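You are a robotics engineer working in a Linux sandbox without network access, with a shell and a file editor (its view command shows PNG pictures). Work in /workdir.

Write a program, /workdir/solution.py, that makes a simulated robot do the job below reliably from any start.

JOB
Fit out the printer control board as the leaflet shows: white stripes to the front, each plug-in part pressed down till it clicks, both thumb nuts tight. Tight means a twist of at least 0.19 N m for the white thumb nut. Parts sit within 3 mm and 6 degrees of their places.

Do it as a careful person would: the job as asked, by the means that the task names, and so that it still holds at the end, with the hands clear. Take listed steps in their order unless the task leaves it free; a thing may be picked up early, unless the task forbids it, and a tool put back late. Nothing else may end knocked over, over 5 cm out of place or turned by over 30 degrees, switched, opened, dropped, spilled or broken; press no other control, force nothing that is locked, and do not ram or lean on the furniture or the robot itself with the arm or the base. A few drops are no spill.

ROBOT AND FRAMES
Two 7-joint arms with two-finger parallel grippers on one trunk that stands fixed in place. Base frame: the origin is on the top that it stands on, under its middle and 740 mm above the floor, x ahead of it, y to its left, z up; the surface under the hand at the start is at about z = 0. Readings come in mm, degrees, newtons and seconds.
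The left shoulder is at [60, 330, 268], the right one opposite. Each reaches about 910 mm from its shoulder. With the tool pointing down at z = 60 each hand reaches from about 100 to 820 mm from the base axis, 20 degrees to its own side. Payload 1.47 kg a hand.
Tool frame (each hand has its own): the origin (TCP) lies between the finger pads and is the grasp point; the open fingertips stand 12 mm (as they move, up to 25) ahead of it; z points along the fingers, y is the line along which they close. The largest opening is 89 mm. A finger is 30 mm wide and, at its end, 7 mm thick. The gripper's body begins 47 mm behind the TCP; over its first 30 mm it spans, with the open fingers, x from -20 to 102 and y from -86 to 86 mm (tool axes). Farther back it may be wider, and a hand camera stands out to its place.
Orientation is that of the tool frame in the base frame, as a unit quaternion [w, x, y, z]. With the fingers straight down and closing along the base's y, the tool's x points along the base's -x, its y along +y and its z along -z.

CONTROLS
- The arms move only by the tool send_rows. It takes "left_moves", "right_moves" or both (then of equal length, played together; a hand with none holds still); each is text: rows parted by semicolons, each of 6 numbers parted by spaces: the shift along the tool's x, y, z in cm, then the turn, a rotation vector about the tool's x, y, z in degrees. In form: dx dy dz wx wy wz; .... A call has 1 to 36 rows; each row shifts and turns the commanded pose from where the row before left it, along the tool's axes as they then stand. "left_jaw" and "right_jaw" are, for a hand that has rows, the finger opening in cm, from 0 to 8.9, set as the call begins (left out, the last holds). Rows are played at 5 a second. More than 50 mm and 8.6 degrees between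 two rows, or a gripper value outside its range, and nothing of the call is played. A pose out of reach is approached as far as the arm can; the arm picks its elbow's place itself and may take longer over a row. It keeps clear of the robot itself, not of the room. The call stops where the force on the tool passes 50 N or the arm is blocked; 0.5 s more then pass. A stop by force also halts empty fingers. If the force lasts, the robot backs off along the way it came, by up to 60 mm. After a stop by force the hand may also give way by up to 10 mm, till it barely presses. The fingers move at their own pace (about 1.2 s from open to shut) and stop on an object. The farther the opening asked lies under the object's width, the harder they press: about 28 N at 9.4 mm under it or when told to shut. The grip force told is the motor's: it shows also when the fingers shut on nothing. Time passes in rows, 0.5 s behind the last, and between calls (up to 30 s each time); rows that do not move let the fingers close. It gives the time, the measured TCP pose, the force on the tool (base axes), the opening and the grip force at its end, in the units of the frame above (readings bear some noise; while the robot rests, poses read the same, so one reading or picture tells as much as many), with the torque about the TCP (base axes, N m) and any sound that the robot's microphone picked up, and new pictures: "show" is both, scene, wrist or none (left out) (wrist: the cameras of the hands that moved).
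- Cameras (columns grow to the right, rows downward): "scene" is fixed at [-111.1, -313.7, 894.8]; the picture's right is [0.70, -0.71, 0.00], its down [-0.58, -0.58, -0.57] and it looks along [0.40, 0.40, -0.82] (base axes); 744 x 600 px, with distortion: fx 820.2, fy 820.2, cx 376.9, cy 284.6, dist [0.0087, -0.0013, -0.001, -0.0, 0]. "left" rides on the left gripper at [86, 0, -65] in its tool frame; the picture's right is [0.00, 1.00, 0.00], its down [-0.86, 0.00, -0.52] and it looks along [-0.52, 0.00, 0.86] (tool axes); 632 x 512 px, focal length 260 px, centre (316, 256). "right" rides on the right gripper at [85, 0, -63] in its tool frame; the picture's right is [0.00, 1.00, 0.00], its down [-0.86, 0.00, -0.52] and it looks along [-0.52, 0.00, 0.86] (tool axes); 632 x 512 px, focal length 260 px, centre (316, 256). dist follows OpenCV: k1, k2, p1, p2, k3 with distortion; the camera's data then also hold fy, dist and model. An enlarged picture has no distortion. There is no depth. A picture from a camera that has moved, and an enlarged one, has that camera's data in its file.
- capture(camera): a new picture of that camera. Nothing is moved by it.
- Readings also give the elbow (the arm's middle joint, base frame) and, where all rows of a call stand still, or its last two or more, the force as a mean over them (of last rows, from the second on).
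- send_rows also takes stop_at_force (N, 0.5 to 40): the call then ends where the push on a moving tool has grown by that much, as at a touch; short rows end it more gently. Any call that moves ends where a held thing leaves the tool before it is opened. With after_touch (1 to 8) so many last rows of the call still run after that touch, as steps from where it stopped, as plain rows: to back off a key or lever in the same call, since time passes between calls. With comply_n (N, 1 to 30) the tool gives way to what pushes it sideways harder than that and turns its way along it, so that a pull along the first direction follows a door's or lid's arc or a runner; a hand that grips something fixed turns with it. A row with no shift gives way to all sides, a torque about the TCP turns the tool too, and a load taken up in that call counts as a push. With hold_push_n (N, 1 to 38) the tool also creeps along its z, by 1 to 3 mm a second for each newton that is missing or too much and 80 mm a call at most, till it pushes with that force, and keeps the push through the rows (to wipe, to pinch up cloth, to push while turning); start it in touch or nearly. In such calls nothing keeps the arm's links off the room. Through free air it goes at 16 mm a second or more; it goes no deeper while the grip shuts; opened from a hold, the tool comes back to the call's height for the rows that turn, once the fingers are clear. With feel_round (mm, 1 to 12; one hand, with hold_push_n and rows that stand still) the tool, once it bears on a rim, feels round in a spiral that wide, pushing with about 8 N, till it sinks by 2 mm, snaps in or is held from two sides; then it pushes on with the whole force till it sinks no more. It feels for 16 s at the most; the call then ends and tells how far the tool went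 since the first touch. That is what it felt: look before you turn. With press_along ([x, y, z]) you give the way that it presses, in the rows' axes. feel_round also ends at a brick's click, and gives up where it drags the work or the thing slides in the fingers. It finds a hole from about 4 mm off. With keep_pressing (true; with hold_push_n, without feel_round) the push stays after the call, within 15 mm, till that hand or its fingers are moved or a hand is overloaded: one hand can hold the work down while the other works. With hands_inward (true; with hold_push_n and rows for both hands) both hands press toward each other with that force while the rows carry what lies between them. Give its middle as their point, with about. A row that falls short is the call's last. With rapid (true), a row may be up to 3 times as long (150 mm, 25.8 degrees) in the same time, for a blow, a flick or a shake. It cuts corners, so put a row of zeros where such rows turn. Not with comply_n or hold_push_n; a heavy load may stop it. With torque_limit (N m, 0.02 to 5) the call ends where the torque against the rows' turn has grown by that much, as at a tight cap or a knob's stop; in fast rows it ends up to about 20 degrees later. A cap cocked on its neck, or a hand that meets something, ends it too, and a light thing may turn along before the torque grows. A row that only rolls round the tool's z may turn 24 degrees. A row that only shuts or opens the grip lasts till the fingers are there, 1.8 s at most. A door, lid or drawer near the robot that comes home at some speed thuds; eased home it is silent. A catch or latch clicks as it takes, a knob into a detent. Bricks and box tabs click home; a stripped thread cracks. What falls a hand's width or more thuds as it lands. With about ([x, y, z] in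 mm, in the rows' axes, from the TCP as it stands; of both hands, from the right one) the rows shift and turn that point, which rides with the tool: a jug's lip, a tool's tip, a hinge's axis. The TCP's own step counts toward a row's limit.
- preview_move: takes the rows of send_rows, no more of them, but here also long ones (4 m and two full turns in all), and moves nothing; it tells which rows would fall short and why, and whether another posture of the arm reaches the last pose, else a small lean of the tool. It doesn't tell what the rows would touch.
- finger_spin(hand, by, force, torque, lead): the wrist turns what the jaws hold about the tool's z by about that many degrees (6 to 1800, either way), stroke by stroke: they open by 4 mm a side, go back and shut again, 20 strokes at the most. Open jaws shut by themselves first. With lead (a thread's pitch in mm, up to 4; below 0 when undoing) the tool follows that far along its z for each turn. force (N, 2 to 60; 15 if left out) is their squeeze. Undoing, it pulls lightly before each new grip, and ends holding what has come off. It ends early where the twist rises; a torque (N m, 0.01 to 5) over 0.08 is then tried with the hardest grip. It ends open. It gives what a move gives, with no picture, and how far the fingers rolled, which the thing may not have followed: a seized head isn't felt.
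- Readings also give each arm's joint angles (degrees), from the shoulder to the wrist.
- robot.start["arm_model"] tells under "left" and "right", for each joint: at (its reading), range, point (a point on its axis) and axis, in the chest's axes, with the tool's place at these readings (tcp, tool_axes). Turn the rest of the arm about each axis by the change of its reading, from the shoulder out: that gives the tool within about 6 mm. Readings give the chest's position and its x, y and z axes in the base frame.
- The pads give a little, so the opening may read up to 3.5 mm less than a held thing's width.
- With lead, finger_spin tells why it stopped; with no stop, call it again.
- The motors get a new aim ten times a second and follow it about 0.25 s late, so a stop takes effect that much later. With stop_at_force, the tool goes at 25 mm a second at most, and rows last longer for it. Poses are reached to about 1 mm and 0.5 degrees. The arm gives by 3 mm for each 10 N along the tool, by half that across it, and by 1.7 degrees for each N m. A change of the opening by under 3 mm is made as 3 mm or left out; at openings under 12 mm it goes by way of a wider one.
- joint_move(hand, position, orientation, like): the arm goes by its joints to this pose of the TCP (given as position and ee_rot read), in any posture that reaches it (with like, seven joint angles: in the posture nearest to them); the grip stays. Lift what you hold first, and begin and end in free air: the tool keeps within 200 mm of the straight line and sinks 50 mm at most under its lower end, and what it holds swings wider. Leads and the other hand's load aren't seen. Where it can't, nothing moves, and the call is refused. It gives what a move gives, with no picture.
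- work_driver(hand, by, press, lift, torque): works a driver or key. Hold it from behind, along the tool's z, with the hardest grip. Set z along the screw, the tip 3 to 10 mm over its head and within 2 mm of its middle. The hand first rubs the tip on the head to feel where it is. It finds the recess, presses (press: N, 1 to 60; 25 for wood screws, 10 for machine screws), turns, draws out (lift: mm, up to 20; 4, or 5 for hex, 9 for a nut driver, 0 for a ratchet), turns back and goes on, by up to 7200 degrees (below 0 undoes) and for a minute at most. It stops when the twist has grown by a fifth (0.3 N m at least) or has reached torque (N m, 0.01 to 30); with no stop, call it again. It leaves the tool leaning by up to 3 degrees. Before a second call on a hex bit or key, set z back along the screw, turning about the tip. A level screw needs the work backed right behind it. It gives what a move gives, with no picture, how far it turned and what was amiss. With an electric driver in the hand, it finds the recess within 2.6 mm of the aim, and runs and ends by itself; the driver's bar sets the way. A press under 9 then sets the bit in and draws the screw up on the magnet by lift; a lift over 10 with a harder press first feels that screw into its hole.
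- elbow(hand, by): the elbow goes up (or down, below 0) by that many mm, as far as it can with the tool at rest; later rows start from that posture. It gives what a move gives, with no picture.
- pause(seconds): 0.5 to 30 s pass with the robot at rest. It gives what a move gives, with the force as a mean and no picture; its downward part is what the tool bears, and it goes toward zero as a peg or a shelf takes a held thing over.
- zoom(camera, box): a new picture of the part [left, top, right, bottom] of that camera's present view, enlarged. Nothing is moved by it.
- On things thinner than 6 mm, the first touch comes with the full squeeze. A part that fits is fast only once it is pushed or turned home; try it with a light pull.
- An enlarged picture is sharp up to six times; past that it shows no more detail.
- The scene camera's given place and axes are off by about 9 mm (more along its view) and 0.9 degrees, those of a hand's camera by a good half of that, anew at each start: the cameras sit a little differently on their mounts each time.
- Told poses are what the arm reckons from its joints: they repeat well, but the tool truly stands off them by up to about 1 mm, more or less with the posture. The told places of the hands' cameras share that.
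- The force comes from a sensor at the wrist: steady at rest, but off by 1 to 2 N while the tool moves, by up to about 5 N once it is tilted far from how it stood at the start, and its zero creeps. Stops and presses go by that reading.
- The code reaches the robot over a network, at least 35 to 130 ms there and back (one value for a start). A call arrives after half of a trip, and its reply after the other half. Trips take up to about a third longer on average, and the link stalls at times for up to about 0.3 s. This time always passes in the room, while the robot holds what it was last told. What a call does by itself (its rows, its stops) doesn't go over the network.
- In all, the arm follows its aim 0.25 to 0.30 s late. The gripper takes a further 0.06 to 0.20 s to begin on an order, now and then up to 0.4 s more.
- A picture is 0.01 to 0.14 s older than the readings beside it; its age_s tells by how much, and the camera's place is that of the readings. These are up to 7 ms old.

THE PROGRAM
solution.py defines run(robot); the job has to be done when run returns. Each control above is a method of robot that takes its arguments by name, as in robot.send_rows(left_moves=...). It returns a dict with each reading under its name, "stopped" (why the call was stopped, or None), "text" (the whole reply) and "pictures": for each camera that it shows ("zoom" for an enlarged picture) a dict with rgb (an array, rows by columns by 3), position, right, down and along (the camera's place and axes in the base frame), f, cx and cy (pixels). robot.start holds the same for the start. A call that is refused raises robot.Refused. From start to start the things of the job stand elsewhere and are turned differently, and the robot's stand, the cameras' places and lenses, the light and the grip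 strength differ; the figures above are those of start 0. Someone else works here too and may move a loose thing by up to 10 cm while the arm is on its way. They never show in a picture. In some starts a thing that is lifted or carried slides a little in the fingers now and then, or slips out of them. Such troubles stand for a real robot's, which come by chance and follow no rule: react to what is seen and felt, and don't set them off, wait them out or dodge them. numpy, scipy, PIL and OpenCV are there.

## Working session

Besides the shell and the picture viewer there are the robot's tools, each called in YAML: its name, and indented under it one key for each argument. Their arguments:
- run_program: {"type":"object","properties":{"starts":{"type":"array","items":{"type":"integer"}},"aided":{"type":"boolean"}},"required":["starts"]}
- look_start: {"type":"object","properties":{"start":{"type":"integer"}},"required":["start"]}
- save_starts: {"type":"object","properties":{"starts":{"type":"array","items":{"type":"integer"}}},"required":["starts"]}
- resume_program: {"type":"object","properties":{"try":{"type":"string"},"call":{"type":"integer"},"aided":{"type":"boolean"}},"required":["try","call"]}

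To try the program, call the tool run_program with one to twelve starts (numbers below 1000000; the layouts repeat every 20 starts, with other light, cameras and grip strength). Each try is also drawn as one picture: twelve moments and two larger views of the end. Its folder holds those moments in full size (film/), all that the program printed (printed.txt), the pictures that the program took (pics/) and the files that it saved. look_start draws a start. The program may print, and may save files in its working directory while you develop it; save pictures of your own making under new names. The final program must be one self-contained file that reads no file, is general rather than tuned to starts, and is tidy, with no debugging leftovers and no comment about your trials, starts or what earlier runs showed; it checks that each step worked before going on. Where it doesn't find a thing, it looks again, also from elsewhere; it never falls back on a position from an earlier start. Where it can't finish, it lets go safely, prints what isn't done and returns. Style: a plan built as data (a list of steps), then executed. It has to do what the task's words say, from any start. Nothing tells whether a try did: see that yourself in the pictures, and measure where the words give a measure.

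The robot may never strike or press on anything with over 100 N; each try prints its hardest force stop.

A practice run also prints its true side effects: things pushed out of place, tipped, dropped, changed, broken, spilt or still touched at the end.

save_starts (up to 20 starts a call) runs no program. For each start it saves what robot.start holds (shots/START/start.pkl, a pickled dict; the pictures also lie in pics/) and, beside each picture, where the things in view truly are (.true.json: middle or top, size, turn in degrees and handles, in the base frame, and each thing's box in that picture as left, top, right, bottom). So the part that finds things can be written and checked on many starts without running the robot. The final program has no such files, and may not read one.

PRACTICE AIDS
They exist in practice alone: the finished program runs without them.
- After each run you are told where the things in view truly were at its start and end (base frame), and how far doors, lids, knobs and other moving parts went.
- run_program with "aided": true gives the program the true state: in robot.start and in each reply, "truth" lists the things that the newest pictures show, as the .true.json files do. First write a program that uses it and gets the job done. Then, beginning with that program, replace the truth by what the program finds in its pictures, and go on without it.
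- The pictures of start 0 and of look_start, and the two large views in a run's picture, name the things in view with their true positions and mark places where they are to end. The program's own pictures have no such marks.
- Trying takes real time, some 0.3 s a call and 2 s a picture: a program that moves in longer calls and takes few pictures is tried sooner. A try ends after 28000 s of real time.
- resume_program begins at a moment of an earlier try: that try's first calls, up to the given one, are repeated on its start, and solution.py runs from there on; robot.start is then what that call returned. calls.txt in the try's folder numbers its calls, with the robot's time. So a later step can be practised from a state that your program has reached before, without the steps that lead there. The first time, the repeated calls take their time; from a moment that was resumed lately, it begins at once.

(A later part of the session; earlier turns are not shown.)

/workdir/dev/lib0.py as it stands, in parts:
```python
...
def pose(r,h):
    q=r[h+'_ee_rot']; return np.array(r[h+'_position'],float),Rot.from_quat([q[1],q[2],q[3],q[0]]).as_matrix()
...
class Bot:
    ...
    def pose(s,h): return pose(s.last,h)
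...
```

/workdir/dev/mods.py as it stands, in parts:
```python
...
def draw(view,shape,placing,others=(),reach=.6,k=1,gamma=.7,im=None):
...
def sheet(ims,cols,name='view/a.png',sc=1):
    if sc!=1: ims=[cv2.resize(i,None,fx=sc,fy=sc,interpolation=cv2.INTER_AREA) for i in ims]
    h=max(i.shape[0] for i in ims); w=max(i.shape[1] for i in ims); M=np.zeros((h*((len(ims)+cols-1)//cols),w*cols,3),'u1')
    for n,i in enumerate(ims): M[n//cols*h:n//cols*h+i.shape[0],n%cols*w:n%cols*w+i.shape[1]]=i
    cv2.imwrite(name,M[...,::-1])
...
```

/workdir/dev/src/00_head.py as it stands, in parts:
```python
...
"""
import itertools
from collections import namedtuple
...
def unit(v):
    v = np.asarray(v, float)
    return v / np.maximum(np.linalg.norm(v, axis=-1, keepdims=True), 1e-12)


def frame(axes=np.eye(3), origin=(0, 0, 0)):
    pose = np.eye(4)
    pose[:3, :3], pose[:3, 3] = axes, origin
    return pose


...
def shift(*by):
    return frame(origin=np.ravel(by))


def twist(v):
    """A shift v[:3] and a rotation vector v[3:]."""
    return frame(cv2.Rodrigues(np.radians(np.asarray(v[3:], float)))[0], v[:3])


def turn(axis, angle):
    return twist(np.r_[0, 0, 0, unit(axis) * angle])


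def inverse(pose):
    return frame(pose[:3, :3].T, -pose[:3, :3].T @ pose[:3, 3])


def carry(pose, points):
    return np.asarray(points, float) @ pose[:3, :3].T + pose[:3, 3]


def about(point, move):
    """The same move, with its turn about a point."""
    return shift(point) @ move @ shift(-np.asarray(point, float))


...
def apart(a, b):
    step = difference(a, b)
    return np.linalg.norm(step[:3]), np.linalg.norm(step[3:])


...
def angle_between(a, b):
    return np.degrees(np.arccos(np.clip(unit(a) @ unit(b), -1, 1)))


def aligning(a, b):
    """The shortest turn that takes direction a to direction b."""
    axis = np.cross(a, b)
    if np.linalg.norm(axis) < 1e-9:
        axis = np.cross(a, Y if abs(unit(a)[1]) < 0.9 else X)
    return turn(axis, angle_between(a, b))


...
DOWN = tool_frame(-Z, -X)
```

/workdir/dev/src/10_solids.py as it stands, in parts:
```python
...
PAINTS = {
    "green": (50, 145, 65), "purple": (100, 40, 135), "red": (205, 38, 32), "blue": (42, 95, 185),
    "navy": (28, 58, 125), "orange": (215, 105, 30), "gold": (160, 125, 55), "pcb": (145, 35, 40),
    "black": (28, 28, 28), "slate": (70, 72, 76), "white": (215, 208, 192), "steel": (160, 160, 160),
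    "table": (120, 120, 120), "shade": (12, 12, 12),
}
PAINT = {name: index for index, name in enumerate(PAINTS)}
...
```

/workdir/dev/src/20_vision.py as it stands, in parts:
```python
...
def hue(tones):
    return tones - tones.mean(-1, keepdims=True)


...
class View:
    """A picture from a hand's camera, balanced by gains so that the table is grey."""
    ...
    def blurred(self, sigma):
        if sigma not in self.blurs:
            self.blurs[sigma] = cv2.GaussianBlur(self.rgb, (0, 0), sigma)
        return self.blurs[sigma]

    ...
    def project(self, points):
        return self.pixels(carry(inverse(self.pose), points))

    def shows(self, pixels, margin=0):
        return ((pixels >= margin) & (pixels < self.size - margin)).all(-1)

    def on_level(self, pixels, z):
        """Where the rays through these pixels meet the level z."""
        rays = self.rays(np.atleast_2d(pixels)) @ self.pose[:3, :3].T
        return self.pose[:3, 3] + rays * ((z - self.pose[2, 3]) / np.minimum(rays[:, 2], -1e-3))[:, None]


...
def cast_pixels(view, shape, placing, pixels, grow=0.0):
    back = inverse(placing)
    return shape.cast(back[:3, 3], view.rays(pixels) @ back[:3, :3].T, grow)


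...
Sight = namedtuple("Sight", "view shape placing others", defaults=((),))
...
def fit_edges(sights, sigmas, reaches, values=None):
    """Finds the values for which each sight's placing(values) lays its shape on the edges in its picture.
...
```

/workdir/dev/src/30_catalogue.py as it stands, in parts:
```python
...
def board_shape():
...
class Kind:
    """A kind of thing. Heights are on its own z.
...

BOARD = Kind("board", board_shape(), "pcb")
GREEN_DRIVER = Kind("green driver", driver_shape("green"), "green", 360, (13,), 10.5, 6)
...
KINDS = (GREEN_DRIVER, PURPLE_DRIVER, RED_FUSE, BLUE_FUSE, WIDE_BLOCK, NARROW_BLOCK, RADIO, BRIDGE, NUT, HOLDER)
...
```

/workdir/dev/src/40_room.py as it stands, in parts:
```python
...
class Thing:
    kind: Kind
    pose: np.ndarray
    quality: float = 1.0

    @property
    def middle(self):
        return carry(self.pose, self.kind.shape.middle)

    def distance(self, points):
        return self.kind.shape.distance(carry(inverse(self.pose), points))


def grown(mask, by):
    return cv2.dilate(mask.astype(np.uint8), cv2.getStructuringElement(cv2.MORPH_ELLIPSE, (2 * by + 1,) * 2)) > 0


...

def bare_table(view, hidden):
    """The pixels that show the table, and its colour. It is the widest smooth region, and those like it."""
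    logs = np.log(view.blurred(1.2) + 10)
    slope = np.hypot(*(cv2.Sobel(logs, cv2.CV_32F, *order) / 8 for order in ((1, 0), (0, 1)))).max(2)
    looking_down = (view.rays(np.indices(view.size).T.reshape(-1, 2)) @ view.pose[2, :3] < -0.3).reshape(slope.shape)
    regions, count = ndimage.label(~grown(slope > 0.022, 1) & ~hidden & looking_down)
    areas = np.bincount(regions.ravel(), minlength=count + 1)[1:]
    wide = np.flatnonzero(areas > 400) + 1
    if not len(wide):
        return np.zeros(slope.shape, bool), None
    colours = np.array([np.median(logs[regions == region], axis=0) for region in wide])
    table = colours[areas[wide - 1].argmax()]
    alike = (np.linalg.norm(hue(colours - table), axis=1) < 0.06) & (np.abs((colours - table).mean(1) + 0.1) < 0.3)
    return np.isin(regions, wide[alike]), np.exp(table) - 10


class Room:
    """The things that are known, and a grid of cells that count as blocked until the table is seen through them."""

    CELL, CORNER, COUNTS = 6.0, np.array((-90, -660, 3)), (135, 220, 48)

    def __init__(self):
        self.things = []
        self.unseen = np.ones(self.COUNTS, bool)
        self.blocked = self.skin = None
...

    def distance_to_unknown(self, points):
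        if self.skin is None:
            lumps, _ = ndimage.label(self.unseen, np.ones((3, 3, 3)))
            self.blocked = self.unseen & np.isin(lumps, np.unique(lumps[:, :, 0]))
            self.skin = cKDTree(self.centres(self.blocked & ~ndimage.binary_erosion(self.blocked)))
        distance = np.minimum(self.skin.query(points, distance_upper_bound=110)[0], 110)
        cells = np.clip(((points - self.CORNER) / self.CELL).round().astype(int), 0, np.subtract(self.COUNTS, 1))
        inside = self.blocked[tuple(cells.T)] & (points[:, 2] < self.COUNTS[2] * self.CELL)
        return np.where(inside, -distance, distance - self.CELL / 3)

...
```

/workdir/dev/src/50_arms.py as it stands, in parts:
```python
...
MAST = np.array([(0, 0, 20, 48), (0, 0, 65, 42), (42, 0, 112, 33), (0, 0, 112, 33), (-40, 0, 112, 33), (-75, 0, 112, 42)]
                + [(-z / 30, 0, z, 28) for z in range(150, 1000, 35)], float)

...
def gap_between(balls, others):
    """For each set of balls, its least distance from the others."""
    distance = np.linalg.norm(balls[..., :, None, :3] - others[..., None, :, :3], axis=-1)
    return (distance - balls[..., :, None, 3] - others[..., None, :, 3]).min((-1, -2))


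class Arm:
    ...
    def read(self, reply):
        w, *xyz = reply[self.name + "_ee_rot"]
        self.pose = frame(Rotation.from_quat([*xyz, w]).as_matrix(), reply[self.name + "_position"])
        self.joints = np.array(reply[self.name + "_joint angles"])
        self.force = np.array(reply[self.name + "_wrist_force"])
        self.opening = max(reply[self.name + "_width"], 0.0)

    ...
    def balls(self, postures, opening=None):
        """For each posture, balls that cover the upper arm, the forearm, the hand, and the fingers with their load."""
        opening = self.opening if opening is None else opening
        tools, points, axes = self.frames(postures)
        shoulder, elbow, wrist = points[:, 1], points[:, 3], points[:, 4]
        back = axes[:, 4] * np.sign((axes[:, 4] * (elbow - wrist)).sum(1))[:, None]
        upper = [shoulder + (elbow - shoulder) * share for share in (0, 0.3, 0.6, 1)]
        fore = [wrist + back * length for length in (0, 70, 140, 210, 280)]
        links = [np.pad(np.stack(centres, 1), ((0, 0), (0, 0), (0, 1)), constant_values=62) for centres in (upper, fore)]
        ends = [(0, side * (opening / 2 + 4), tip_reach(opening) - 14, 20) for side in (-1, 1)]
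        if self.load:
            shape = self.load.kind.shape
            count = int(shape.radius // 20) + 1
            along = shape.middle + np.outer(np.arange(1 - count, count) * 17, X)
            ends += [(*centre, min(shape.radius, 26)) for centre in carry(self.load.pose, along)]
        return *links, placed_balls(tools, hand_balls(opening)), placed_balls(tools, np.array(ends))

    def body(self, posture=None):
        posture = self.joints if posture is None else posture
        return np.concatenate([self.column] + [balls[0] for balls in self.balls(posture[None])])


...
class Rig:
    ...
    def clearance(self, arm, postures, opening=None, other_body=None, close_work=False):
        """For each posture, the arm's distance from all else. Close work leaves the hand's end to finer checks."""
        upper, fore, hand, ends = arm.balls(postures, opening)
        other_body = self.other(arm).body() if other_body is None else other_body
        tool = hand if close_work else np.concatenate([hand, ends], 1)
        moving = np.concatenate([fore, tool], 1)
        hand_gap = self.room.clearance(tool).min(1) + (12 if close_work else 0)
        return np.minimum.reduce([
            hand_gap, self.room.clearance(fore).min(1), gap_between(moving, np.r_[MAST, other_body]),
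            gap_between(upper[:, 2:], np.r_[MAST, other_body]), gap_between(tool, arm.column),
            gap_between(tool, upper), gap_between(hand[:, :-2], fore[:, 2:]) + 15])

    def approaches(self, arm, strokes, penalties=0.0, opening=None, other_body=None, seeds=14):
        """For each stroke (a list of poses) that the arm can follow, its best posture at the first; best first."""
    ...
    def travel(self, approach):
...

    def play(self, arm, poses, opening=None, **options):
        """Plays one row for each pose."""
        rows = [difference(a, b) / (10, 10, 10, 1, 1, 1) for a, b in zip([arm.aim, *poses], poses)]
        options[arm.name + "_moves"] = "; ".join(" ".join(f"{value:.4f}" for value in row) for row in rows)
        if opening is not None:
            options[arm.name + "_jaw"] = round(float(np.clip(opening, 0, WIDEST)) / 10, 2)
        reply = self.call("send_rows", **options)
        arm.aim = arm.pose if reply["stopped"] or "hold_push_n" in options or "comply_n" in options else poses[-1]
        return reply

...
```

View /workdir/view/a.png

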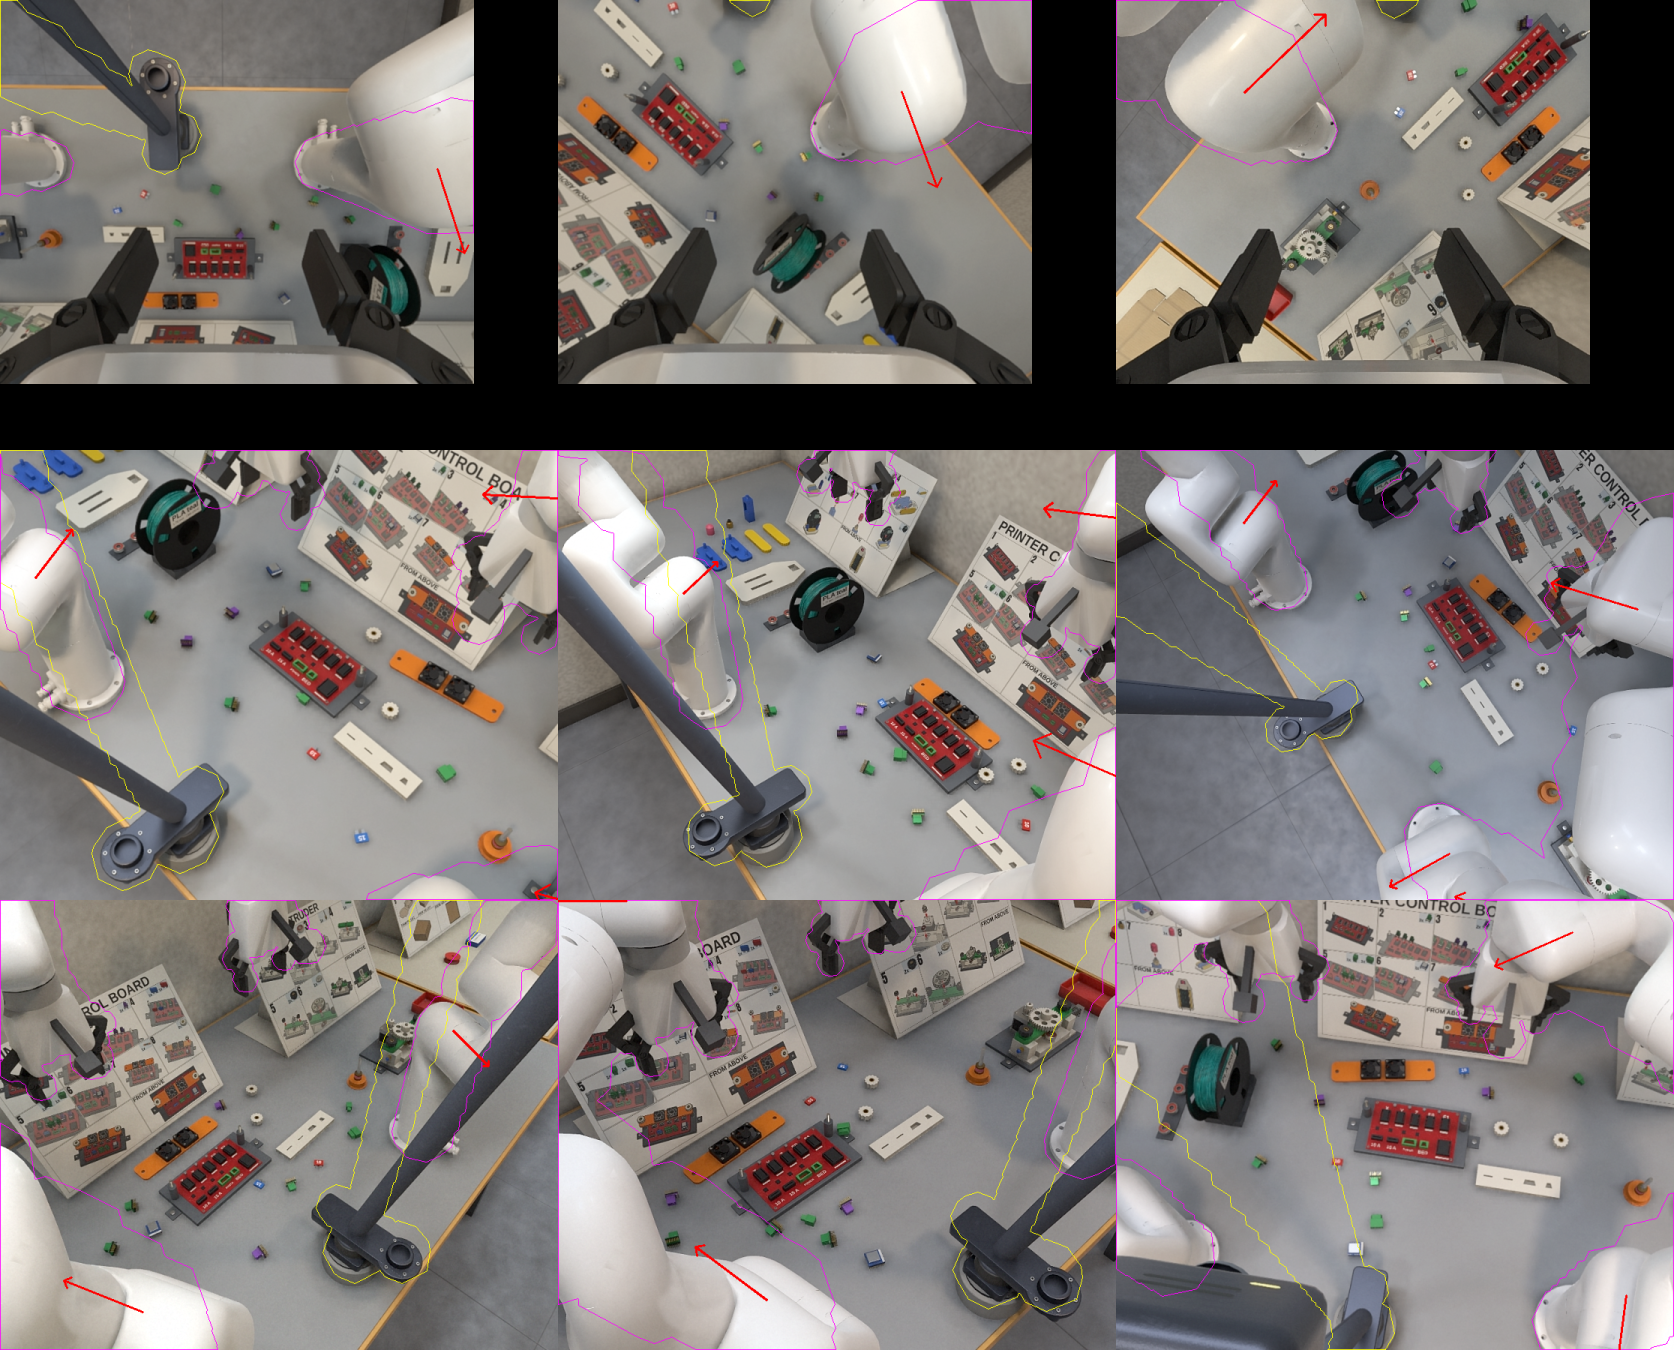

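```bash
cd /workdir && python3 - <<'EOF'
p='dev/src/50_arms.py'; s=open(p).read()
s=s.replace("[(-z / 30, 0, z, 28) for z in range(150, 1000, 35)]","[(10 - z / 10, 0, z, 25) for z in range(150, 1000, 30)]")
s=s.replace('''        upper = [shoulder + (elbow - shoulder) * share for share in (0, 0.3, 0.6, 1)]
        fore = [wrist + back * length for length in (0, 70, 140, 210, 280)]
''','''        upper = [shoulder + (elbow - shoulder) * share - axes[:, 1] * aside
                 for share, aside in ((0, 0), (0, 85), (0.3, 70), (0.55, 10), (1, 0))]
        fore = [wrist - axes[:, 5] * 45] + [wrist + back * length for length in (0, 70, 140, 210, 280)]
''')
s=s.replace("gap_between(upper[:, 2:], np.r_[MAST, other_body])","gap_between(upper[:, 3:], np.r_[MAST, other_body])")
s=s.replace("gap_between(hand[:, :-2], fore[:, 2:]) + 15","gap_between(hand[:, :-2], fore[:, 3:]) + 15")
s=s.replace('''    def play(self''','''    def step_aside(self, arm, body=np.empty((0, 4))):
        """Parks the arm high up on its own side, away from a place that the other's body is about to take."""
        if len(body) and gap_between(arm.body()[len(arm.column) + 3:], body) > 110:
            return
        side = np.sign(arm.points[0, 1])
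        places = [(330, 450), (180, 540), (420, 330), (250, 130)]
        strokes = [[shift(x, side * y, 400) @ turn(Z, yaw) @ DOWN] for x, y in places for yaw in range(0, 360, 60)]
        ranked = self.approaches(arm, strokes, np.repeat(np.arange(len(places)), 6) / 2)
        if len(body):
            ranked.sort(key=lambda a: a.cost - min(gap_between(arm.body(a.posture)[len(arm.column) + 3:], body), 110) / 20)
        if ranked and apart(arm.pose, ranked[0].poses[0])[0] > 20:
            self.travel(ranked[0])

    def play(self''')
open(p,'w').write(s)

p='dev/src/40_room.py'; s=open(p).read()
a=s.index('def bare_table'); b=s.index('class Room')
s=s[:a]+'''def smooth_regions(view, hidden):
    """The wide regions of a picture that hold no edge, widest first."""
    logs = np.log(view.blurred(1.2) + 10)
    slope = np.hypot(*(cv2.Sobel(logs, cv2.CV_32F, *order) / 8 for order in ((1, 0), (0, 1)))).max(2)
    regions, count = ndimage.label(~grown(slope > 0.022, 1) & ~hidden)
    areas = np.bincount(regions.ravel(), minlength=count + 1)[1:]
    return [regions == index + 1 for index in np.argsort(-areas) if areas[index] > 300]


'''+s[b:]
s=s.replace('''    def distance_to_unknown(self''','''    def cells_of(self, points):
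        return tuple(np.clip(((points - self.CORNER) / self.CELL).round().astype(int), 0, np.subtract(self.COUNTS, 1)).T)

    def bare_table(self, view, hidden):
        """The pixels that show the table: smooth regions over ground known to be free and, from afar, the widest."""
        mask = np.zeros(hidden.shape, bool)
        for region in smooth_regions(view, hidden):
            ground = view.on_level(np.argwhere(region)[::25, ::-1], 0)
            on_grid = (np.abs((ground - self.CORNER)[:, :2] / self.CELL / self.COUNTS[:2] - 0.5) < 0.5).all(1)
            widest = not mask.any() and view.pose[2, 3] > 350 and region.mean() > 0.1 and on_grid.mean() > 0.6
            if widest or (on_grid & ~self.unseen[self.cells_of(ground)]).mean() > 0.6:
                mask |= region
        return mask

    def distance_to_unknown(self''')
s=s.replace('''        cells = np.clip(((points - self.CORNER) / self.CELL).round().astype(int), 0, np.subtract(self.COUNTS, 1))
        inside = self.blocked[tuple(cells.T)] &''','''        inside = self.blocked[self.cells_of(points)] &''')
open(p,'w').write(s)
EOF
cat > dev/src/45_recognise.py <<'EOF'


# ---------------------------------------------------------------- recognising things

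LOG_PAINTS = np.log(np.array(list(PAINTS.values()), np.float32) + 10)
Spot = namedtuple("Spot", "paint point length")


def paint_costs(rgb):
    """How badly each paint explains each colour, allowing for shade and sheen."""
    logs = np.log(rgb + 10)[..., None, :]
    own, seen = hue(LOG_PAINTS), hue(logs)
    strength = np.clip((seen * own).sum(-1) / np.maximum((own * own).sum(-1), 1e-6), 0.5, 1.4)
    off_hue = ((seen - strength[..., None] * own) ** 2).sum(-1) / (0.1 + 0.2 * np.linalg.norm(own, axis=-1)) ** 2
    off_light = np.maximum(np.abs(logs.mean(-1) - LOG_PAINTS.mean(-1) + 0.12) - 0.42, 0) ** 2 / 0.2 ** 2
    return np.minimum(off_hue + off_light, 4)


def colour_spots(view, table, hidden):
    """The patches in the paints of the kit that lie on the table, with their places and lengths."""
    logs = np.log(view.blurred(0.6) + 10)
    names = ("green", "purple", "red", "blue", "orange")
    likeness = hue(logs) @ unit(hue(LOG_PAINTS[[PAINT[name] for name in names]])).T
    strong = likeness.max(2) > np.maximum(0.17, 0.85 * np.linalg.norm(hue(logs), axis=2))
    masks = {name: strong & (likeness.argmax(2) == index) for index, name in enumerate(names)}
    nearby = [cv2.blur(np.float32(layer), (61, 61)) for layer in (logs.mean(2) * table, table)]
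    masks["white"] = ~strong & (logs.mean(2) > nearby[0] / np.maximum(nearby[1], 1e-3) + 0.2) & (nearby[1] > 0.01)
    spots = []
    for name, mask in masks.items():
        patches, _ = ndimage.label(grown(mask & ~hidden, 1))
        for index, window in enumerate(ndimage.find_objects(patches), 1):
            pixels = np.argwhere((patches[window] == index) & mask[window])[:, ::-1] + (window[1].start, window[0].start)
            if len(pixels) < 5:
                continue
            around = tuple(slice(max(span.start - 12, 0), span.stop + 12) for span in window)
            centre, sides, _ = cv2.minAreaRect(np.float32(view.on_level(pixels, 10)[:, :2]))
            if table[around].mean() > 0.1:
                spots.append(Spot(name, np.r_[centre, 10], max(sides)))
    return spots


def kinds_like(spot):
    return [kind for kind in KINDS if kind.paint == spot.paint and 0.35 < spot.length / kind.shape.radius < 3.6]


@functools.cache
def rest_poses(kind):
    """The ways in which the kind can lie on a level, with its middle over the origin."""
    shape, downs = kind.shape, [-Z]
    facets = ConvexHull(shape.corners).equations if kind.head else []
    bases = []
    for facet in facets:
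        corners = shape.corners[shape.corners @ facet[:3] + facet[3] > -0.1]
        base = cv2.convexHull(np.float32(carry(aligning(facet[:3], Z), corners - shape.middle)[:, :2]))
        if cv2.pointPolygonTest(base, (0, 0), True) > -1 and np.ptp(shape.corners @ facet[:3]) < 50:
            bases.append((cv2.contourArea(base), facet[:3]))
    for area, down in sorted(bases, key=lambda base: -base[0]):
        twins = [carry(turn(Z, angle), down) for angle in range(0, 360, kind.period)]
        if area > 25 and all(angle_between(twin, known) > 20 for twin in twins for known in downs):
            downs.append(down)
    poses = [aligning(down, -Z) @ shift(-shape.middle) for down in downs]
    return [shift(0, 0, -carry(pose, shape.corners)[:, 2].min()) @ pose for pose in poses]


def pixel_grid(view, point, half_width, step):
    """A square of pixels round a point, step mm apart."""
    scale = view.focal / carry(inverse(view.pose), point)[2]
    steps = np.arange(-int(half_width / step), int(half_width / step) + 1) * step * scale
    return (np.stack(np.meshgrid(steps, steps), -1) + view.project(point)).astype(np.float32), step * scale


def paint_gains(view, grid, stride, point, others):
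    """How much better than the known background each paint explains each pixel; nothing where others hide the point."""
    rgb = cv2.remap(view.blurred(max(round(stride * 0.8), 1) / 2), grid, None, cv2.INTER_LINEAR, borderMode=cv2.BORDER_REPLICATE)
    costs, pixels = paint_costs(rgb).reshape(-1, len(PAINTS)), grid.reshape(-1, 2)
    background, shown = costs[:, PAINT["table"]], view.shows(pixels)
    for shape, placing in others:
        depth, solid = cast_pixels(view, shape, placing, pixels)
        known = costs[np.arange(len(costs)), shape.paints[solid]]
        background = np.where(np.isfinite(depth), np.minimum(background, known), background)
        shown &= depth > carry(inverse(view.pose), point)[2] - 4
    return ((background[:, None] - costs) * shown[:, None]).reshape(*grid.shape[:2], -1).astype(np.float32)


def painted(view, thing, grid):
    depth, solid = cast_pixels(view, thing.kind.shape, inverse(view.pose) @ thing.pose, grid.reshape(-1, 2))
    return np.where(np.isfinite(depth), thing.kind.shape.paints[solid], -1).reshape(grid.shape[:2])


def guesses(view, kind, point, level, others):
    """The likeliest poses of the kind near a point, by sliding its rest poses over the picture."""
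    step, slack = kind.shape.radius / 11, 8
    grid, stride = pixel_grid(view, point, step * (12.5 + slack), step)
    gains, found = paint_gains(view, grid, stride, point, others), []
    for rest in rest_poses(kind):
        height, upright = level + carry(rest, kind.shape.middle)[2], abs(rest[2, 2]) > 0.99
        yaws = range(0, kind.period if upright else 360, 15 if kind.shape.radius < 30 else 6)
        tried = []
        for yaw in yaws:
            def lying_at(pixel):
                return Thing(kind, shift(*view.on_level(pixel, height)[0, :2], level) @ turn(Z, yaw) @ rest)
            paints = painted(view, lying_at(view.project(point)), grid[slack:-slack, slack:-slack])
            scores = sum(cv2.matchTemplate(gains[..., paint], np.float32(paints == paint), cv2.TM_CCORR)
                         for paint in np.unique(kind.shape.paints))
            row, column = np.unravel_index(scores.argmax(), scores.shape)
            tried.append((scores.max() * step ** 2, lying_at(grid[row + 12, column + 12])))
        found += [guess for before, guess, after in zip(tried[-1:] + tried, tried, tried[1:] + tried[:1])
                  if guess[0] >= max(before[0], after[0])]
    return found


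def refine(view, thing, others, sigmas, reaches):
    """The thing moved onto its edges in the picture, with its quality (0 to 1) and the weight of colour that it explains."""
    def pose_for(values):
        return about(thing.middle, twist(values)) @ thing.pose

    shape = thing.kind.shape
    sight = Sight(view, shape, lambda values: inverse(view.pose) @ pose_for(values), others)
    fit = fit_edges([sight], sigmas, reaches)
    found, step = Thing(thing.kind, pose_for(fit.values)), shape.radius / 24
    grid, stride = pixel_grid(view, found.middle, shape.radius * 1.1, step)
    gains, paints = paint_gains(view, grid, stride, found.middle, others), painted(view, found, grid)
    weight = (np.take_along_axis(gains, paints[..., None], 2)[..., 0] * (paints >= 0)).sum()
    at_best = np.maximum(gains[..., np.unique(shape.paints)].max(2), 0)[grown(paints >= 0, 2)].sum()
    found.quality = fit.support * min(fit.samples / 15, 1) * np.sqrt(max(weight, 0) / max(at_best, 1))
    found.weight = weight * step ** 2
    return found


def recognise(view, kinds, point, others, level=0.0):
    """The thing of one of these kinds that explains the picture best near a point, or None."""
    ranked = sorted((guess for kind in kinds for guess in guesses(view, kind, point, level, others)), key=lambda g: -g[0])
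    found = []
    for score, guess in ranked[:7]:
        if score > 0.7 * max(ranked[0][0], 1):
            size = guess.kind.shape.radius
            tilt = 120 / size
            found.append(refine(view, guess, others, (5, 5, 2.5, tilt, tilt, 12), (size / 14 + 1.5, 2, 1.2, 0.7, 0.5)))
    return max(found, key=lambda thing: thing.weight * (0.3 + thing.quality), default=None)
EOF
python3 - <<'EOF'
p='/workdir/dev/src/00_head.py'; s=open(p).read()
s=s.replace("import itertools","import functools\nimport itertools")
open(p,'w').write(s)
p='/workdir/dev/src/40_room.py'; s=open(p).read()
s=s.replace("    quality: float = 1.0\n","    quality: float = 1.0\n    weight: float = 0.0\n")
open(p,'w').write(s)
p='/workdir/dev/src/30_catalogue.py'; s=open(p).read()
s=s.replace('Kind("board", board_shape(), "pcb")','Kind("board", board_shape(), "red")')
open(p,'w').write(s)
EOF
cat > dev/t1.py <<'EOF'
import sys; sys.path.insert(0,'dev')
from mods import *
for k in KINDS: print(k.name,[tuple(np.round(-p[2,:3],2).tolist()) for p in rest_poses(k)])
_,xb=pickle.load(open('dev/board_fit.pkl','rb'))
CM=frame(np.c_[Y, unit((-0.856, 0, -0.518)), unit((-0.518, 0, 0.856))], (86, 0, -65))
M={'left':CM@twist([1.29,-5.67,-1.73,0,.13,-.11]),'right':CM@twist([1.27,3.52,-12.02,-.16,.37,-.05])}
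P=pickle.load(open('runs/003_start0/pics.pkl','rb'))
pts=[(331,261),(229,268),(197,116),(461,280),(289,41),(232,-41),(350,-211),(372,-80)]; paints='purple purple green blue green red green white'.split()
ims=[]
for i,p in enumerate(P[:24]):
    v=View(p,frame(p['tool'][1],p['tool'][0]),M[p['hand']]); v.rgb*=120/np.median(v.rgb.reshape(-1,3),0)
    pt=np.r_[pts[i//3],10.]+[2,-2,0]; t=time.time()
    oth=[(BOARD.shape,inverse(v.pose)@shift(355,80,0)@turn(Z,-90))] if i//3==4 else []
    th=recognise(v,kinds_like(Spot(paints[i//3],pt,20)),pt,oth)
    print(i,th.kind.name,th.middle,th.pose[2,:3],'q %.2f w %.0f'%(th.quality,th.weight),'%.2fs'%(time.time()-t))
    ims.append(draw(v,th.kind.shape,inverse(v.pose)@th.pose,oth))
sheet(ims,6,sc=.5)
EOF
python3 dev/t1.py
```

```text
green driver [(-0.0, -0.0, -1.0), (0.98, -0.0, 0.2), (-0.98, -0.0, 0.2), (-0.0, 1.0, 0.1), (-0.0, -0.91, 0.42), (-0.0, 0.0, 1.0)]
purple driver [(-0.0, -0.0, -1.0), (0.98, -0.0, 0.2), (-0.98, -0.0, 0.2), (-0.0, 1.0, 0.1), (-0.0, -0.91, 0.42), (-0.0, 0.0, 1.0)]
red fuse [(-0.0, -0.0, -1.0), (-0.0, -1.0, -0.0), (-0.0, 0.0, 1.0), (1.0, -0.0, -0.0)]
blue fuse [(-0.0, -0.0, -1.0), (-0.0, -1.0, -0.0), (-0.0, 0.0, 1.0), (1.0, -0.0, -0.0)]
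wide terminal block [(-0.0, -0.0, -1.0), (-0.0, -1.0, -0.0), (-0.0, 1.0, -0.0), (-0.0, 0.0, 1.0), (1.0, -0.0, -0.0), (-1.0, -0.0, -0.0), (0.87, 0.27, -0.41), (-0.87, 0.27, -0.41)]
narrow terminal block [(-0.0, -0.0, -1.0), (1.0, -0.0, -0.0), (-1.0, -0.0, -0.0), (-0.0, -1.0, -0.0), (-0.0, 1.0, -0.0), (-0.0, 0.0, 1.0)]
radio module [(-0.0, -0.0, -1.0), (-0.0, 0.0, 1.0), (-0.99, -0.0, -0.14), (0.99, -0.0, -0.14), (-0.0, -0.99, -0.14), (-0.0, 0.99, -0.14), (-0.77, -0.0, 0.63), (0.77, -0.0, 0.63), (-0.0, 0.96, 0.27)]
fan bridge [(-0.0, -0.0, -1.0), (-0.0, 0.0, 1.0), (-0.0, -0.98, 0.21)]
thumb nut [(-0.0, -0.0, -1.0), (-0.0, 0.0, 1.0), (0.97, -0.26, -0.0), (0.51, 0.51, -0.7)]
plug holder [(-0.0, -0.0, -1.0)]
0 purple driver [330.2  260.64   7.23] [ 0.98  0.   -0.19] q 0.93 w 1269 0.48s
1 purple driver [330.66 260.92   7.49] [ 0.98  0.   -0.19] q 0.91 w 1505 0.51s
2 purple driver [330.43 260.77   7.26] [ 0.98  0.   -0.19] q 0.91 w 1395 0.54s
3 purple driver [228.97 267.44   6.8 ] [ 0.98 -0.   -0.19] q 0.93 w 1411 0.38s
4 purple driver [229.11 267.9    6.95] [ 0.98  0.   -0.19] q 0.89 w 1279 0.43s
5 purple driver [228.72 267.37   7.35] [ 0.98  0.   -0.19] q 0.87 w 1397 0.48s
6 green driver [197.32 115.37   7.38] [ 0.98  0.01 -0.2 ] q 0.70 w 1106 0.70s
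7 green driver [197.49 116.     7.35] [ 0.98 -0.   -0.19] q 0.93 w 1221 0.73s
8 green driver [197.19 115.62   7.42] [ 0.98 -0.   -0.19] q 0.84 w 1236 0.65s
9 radio module [460.51 279.2    7.75] [ 0. -0.  1.] q 0.87 w 643 0.66s
10 radio module [460.73 279.13   7.73] [-0. -0.  1.] q 0.71 w 640 0.66s
11 radio module [460.32 279.84   7.86] [ 0.01 -0.    1.  ] q 0.69 w 667 0.73s
12 wide terminal block [290.07  40.03   0.99] [ 0.99 -0.12  0.03] q 0.84 w 1138 0.69s
13 wide terminal block [288.38  39.28  10.57] [ 0.12  0.11 -0.99] q 0.45 w 1043 0.67s
14 wide terminal block [285.76  46.72   9.46] [ 0.99 -0.05 -0.12] q 0.39 w 1038 0.69s
15 red fuse [231.84 -41.53   1.36] [0.   1.   0.02] q 0.81 w 769 0.10s
16 red fuse [232.45 -40.77   1.35] [-0.    1.    0.01] q 0.94 w 804 0.13s
17 red fuse [231.91 -42.28   0.96] [0. 1. 0.] q 0.86 w 803 0.12s
18 wide terminal block [ 349.54 -211.7     5.1 ] [-0.    1.    0.02] q 0.97 w 2001 0.54s
19 wide terminal block [ 350.12 -211.33    5.7 ] [ 0.03  1.   -0.01] q 0.77 w 2092 0.52s
20 wide terminal block [ 349.51 -212.09    5.48] [ 0.  1. -0.] q 0.99 w 2135 0.53s
21 thumb nut [371.77 -80.11   7.05] [ 0.   -0.01  1.  ] q 0.94 w 537 0.24s
22 thumb nut [372.07 -79.46   6.92] [-0.  0.  1.] q 0.71 w 392 0.27s
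23 thumb nut [371.65 -80.56   6.83] [0. 0. 1.] q 0.70 w 238 0.25s
```

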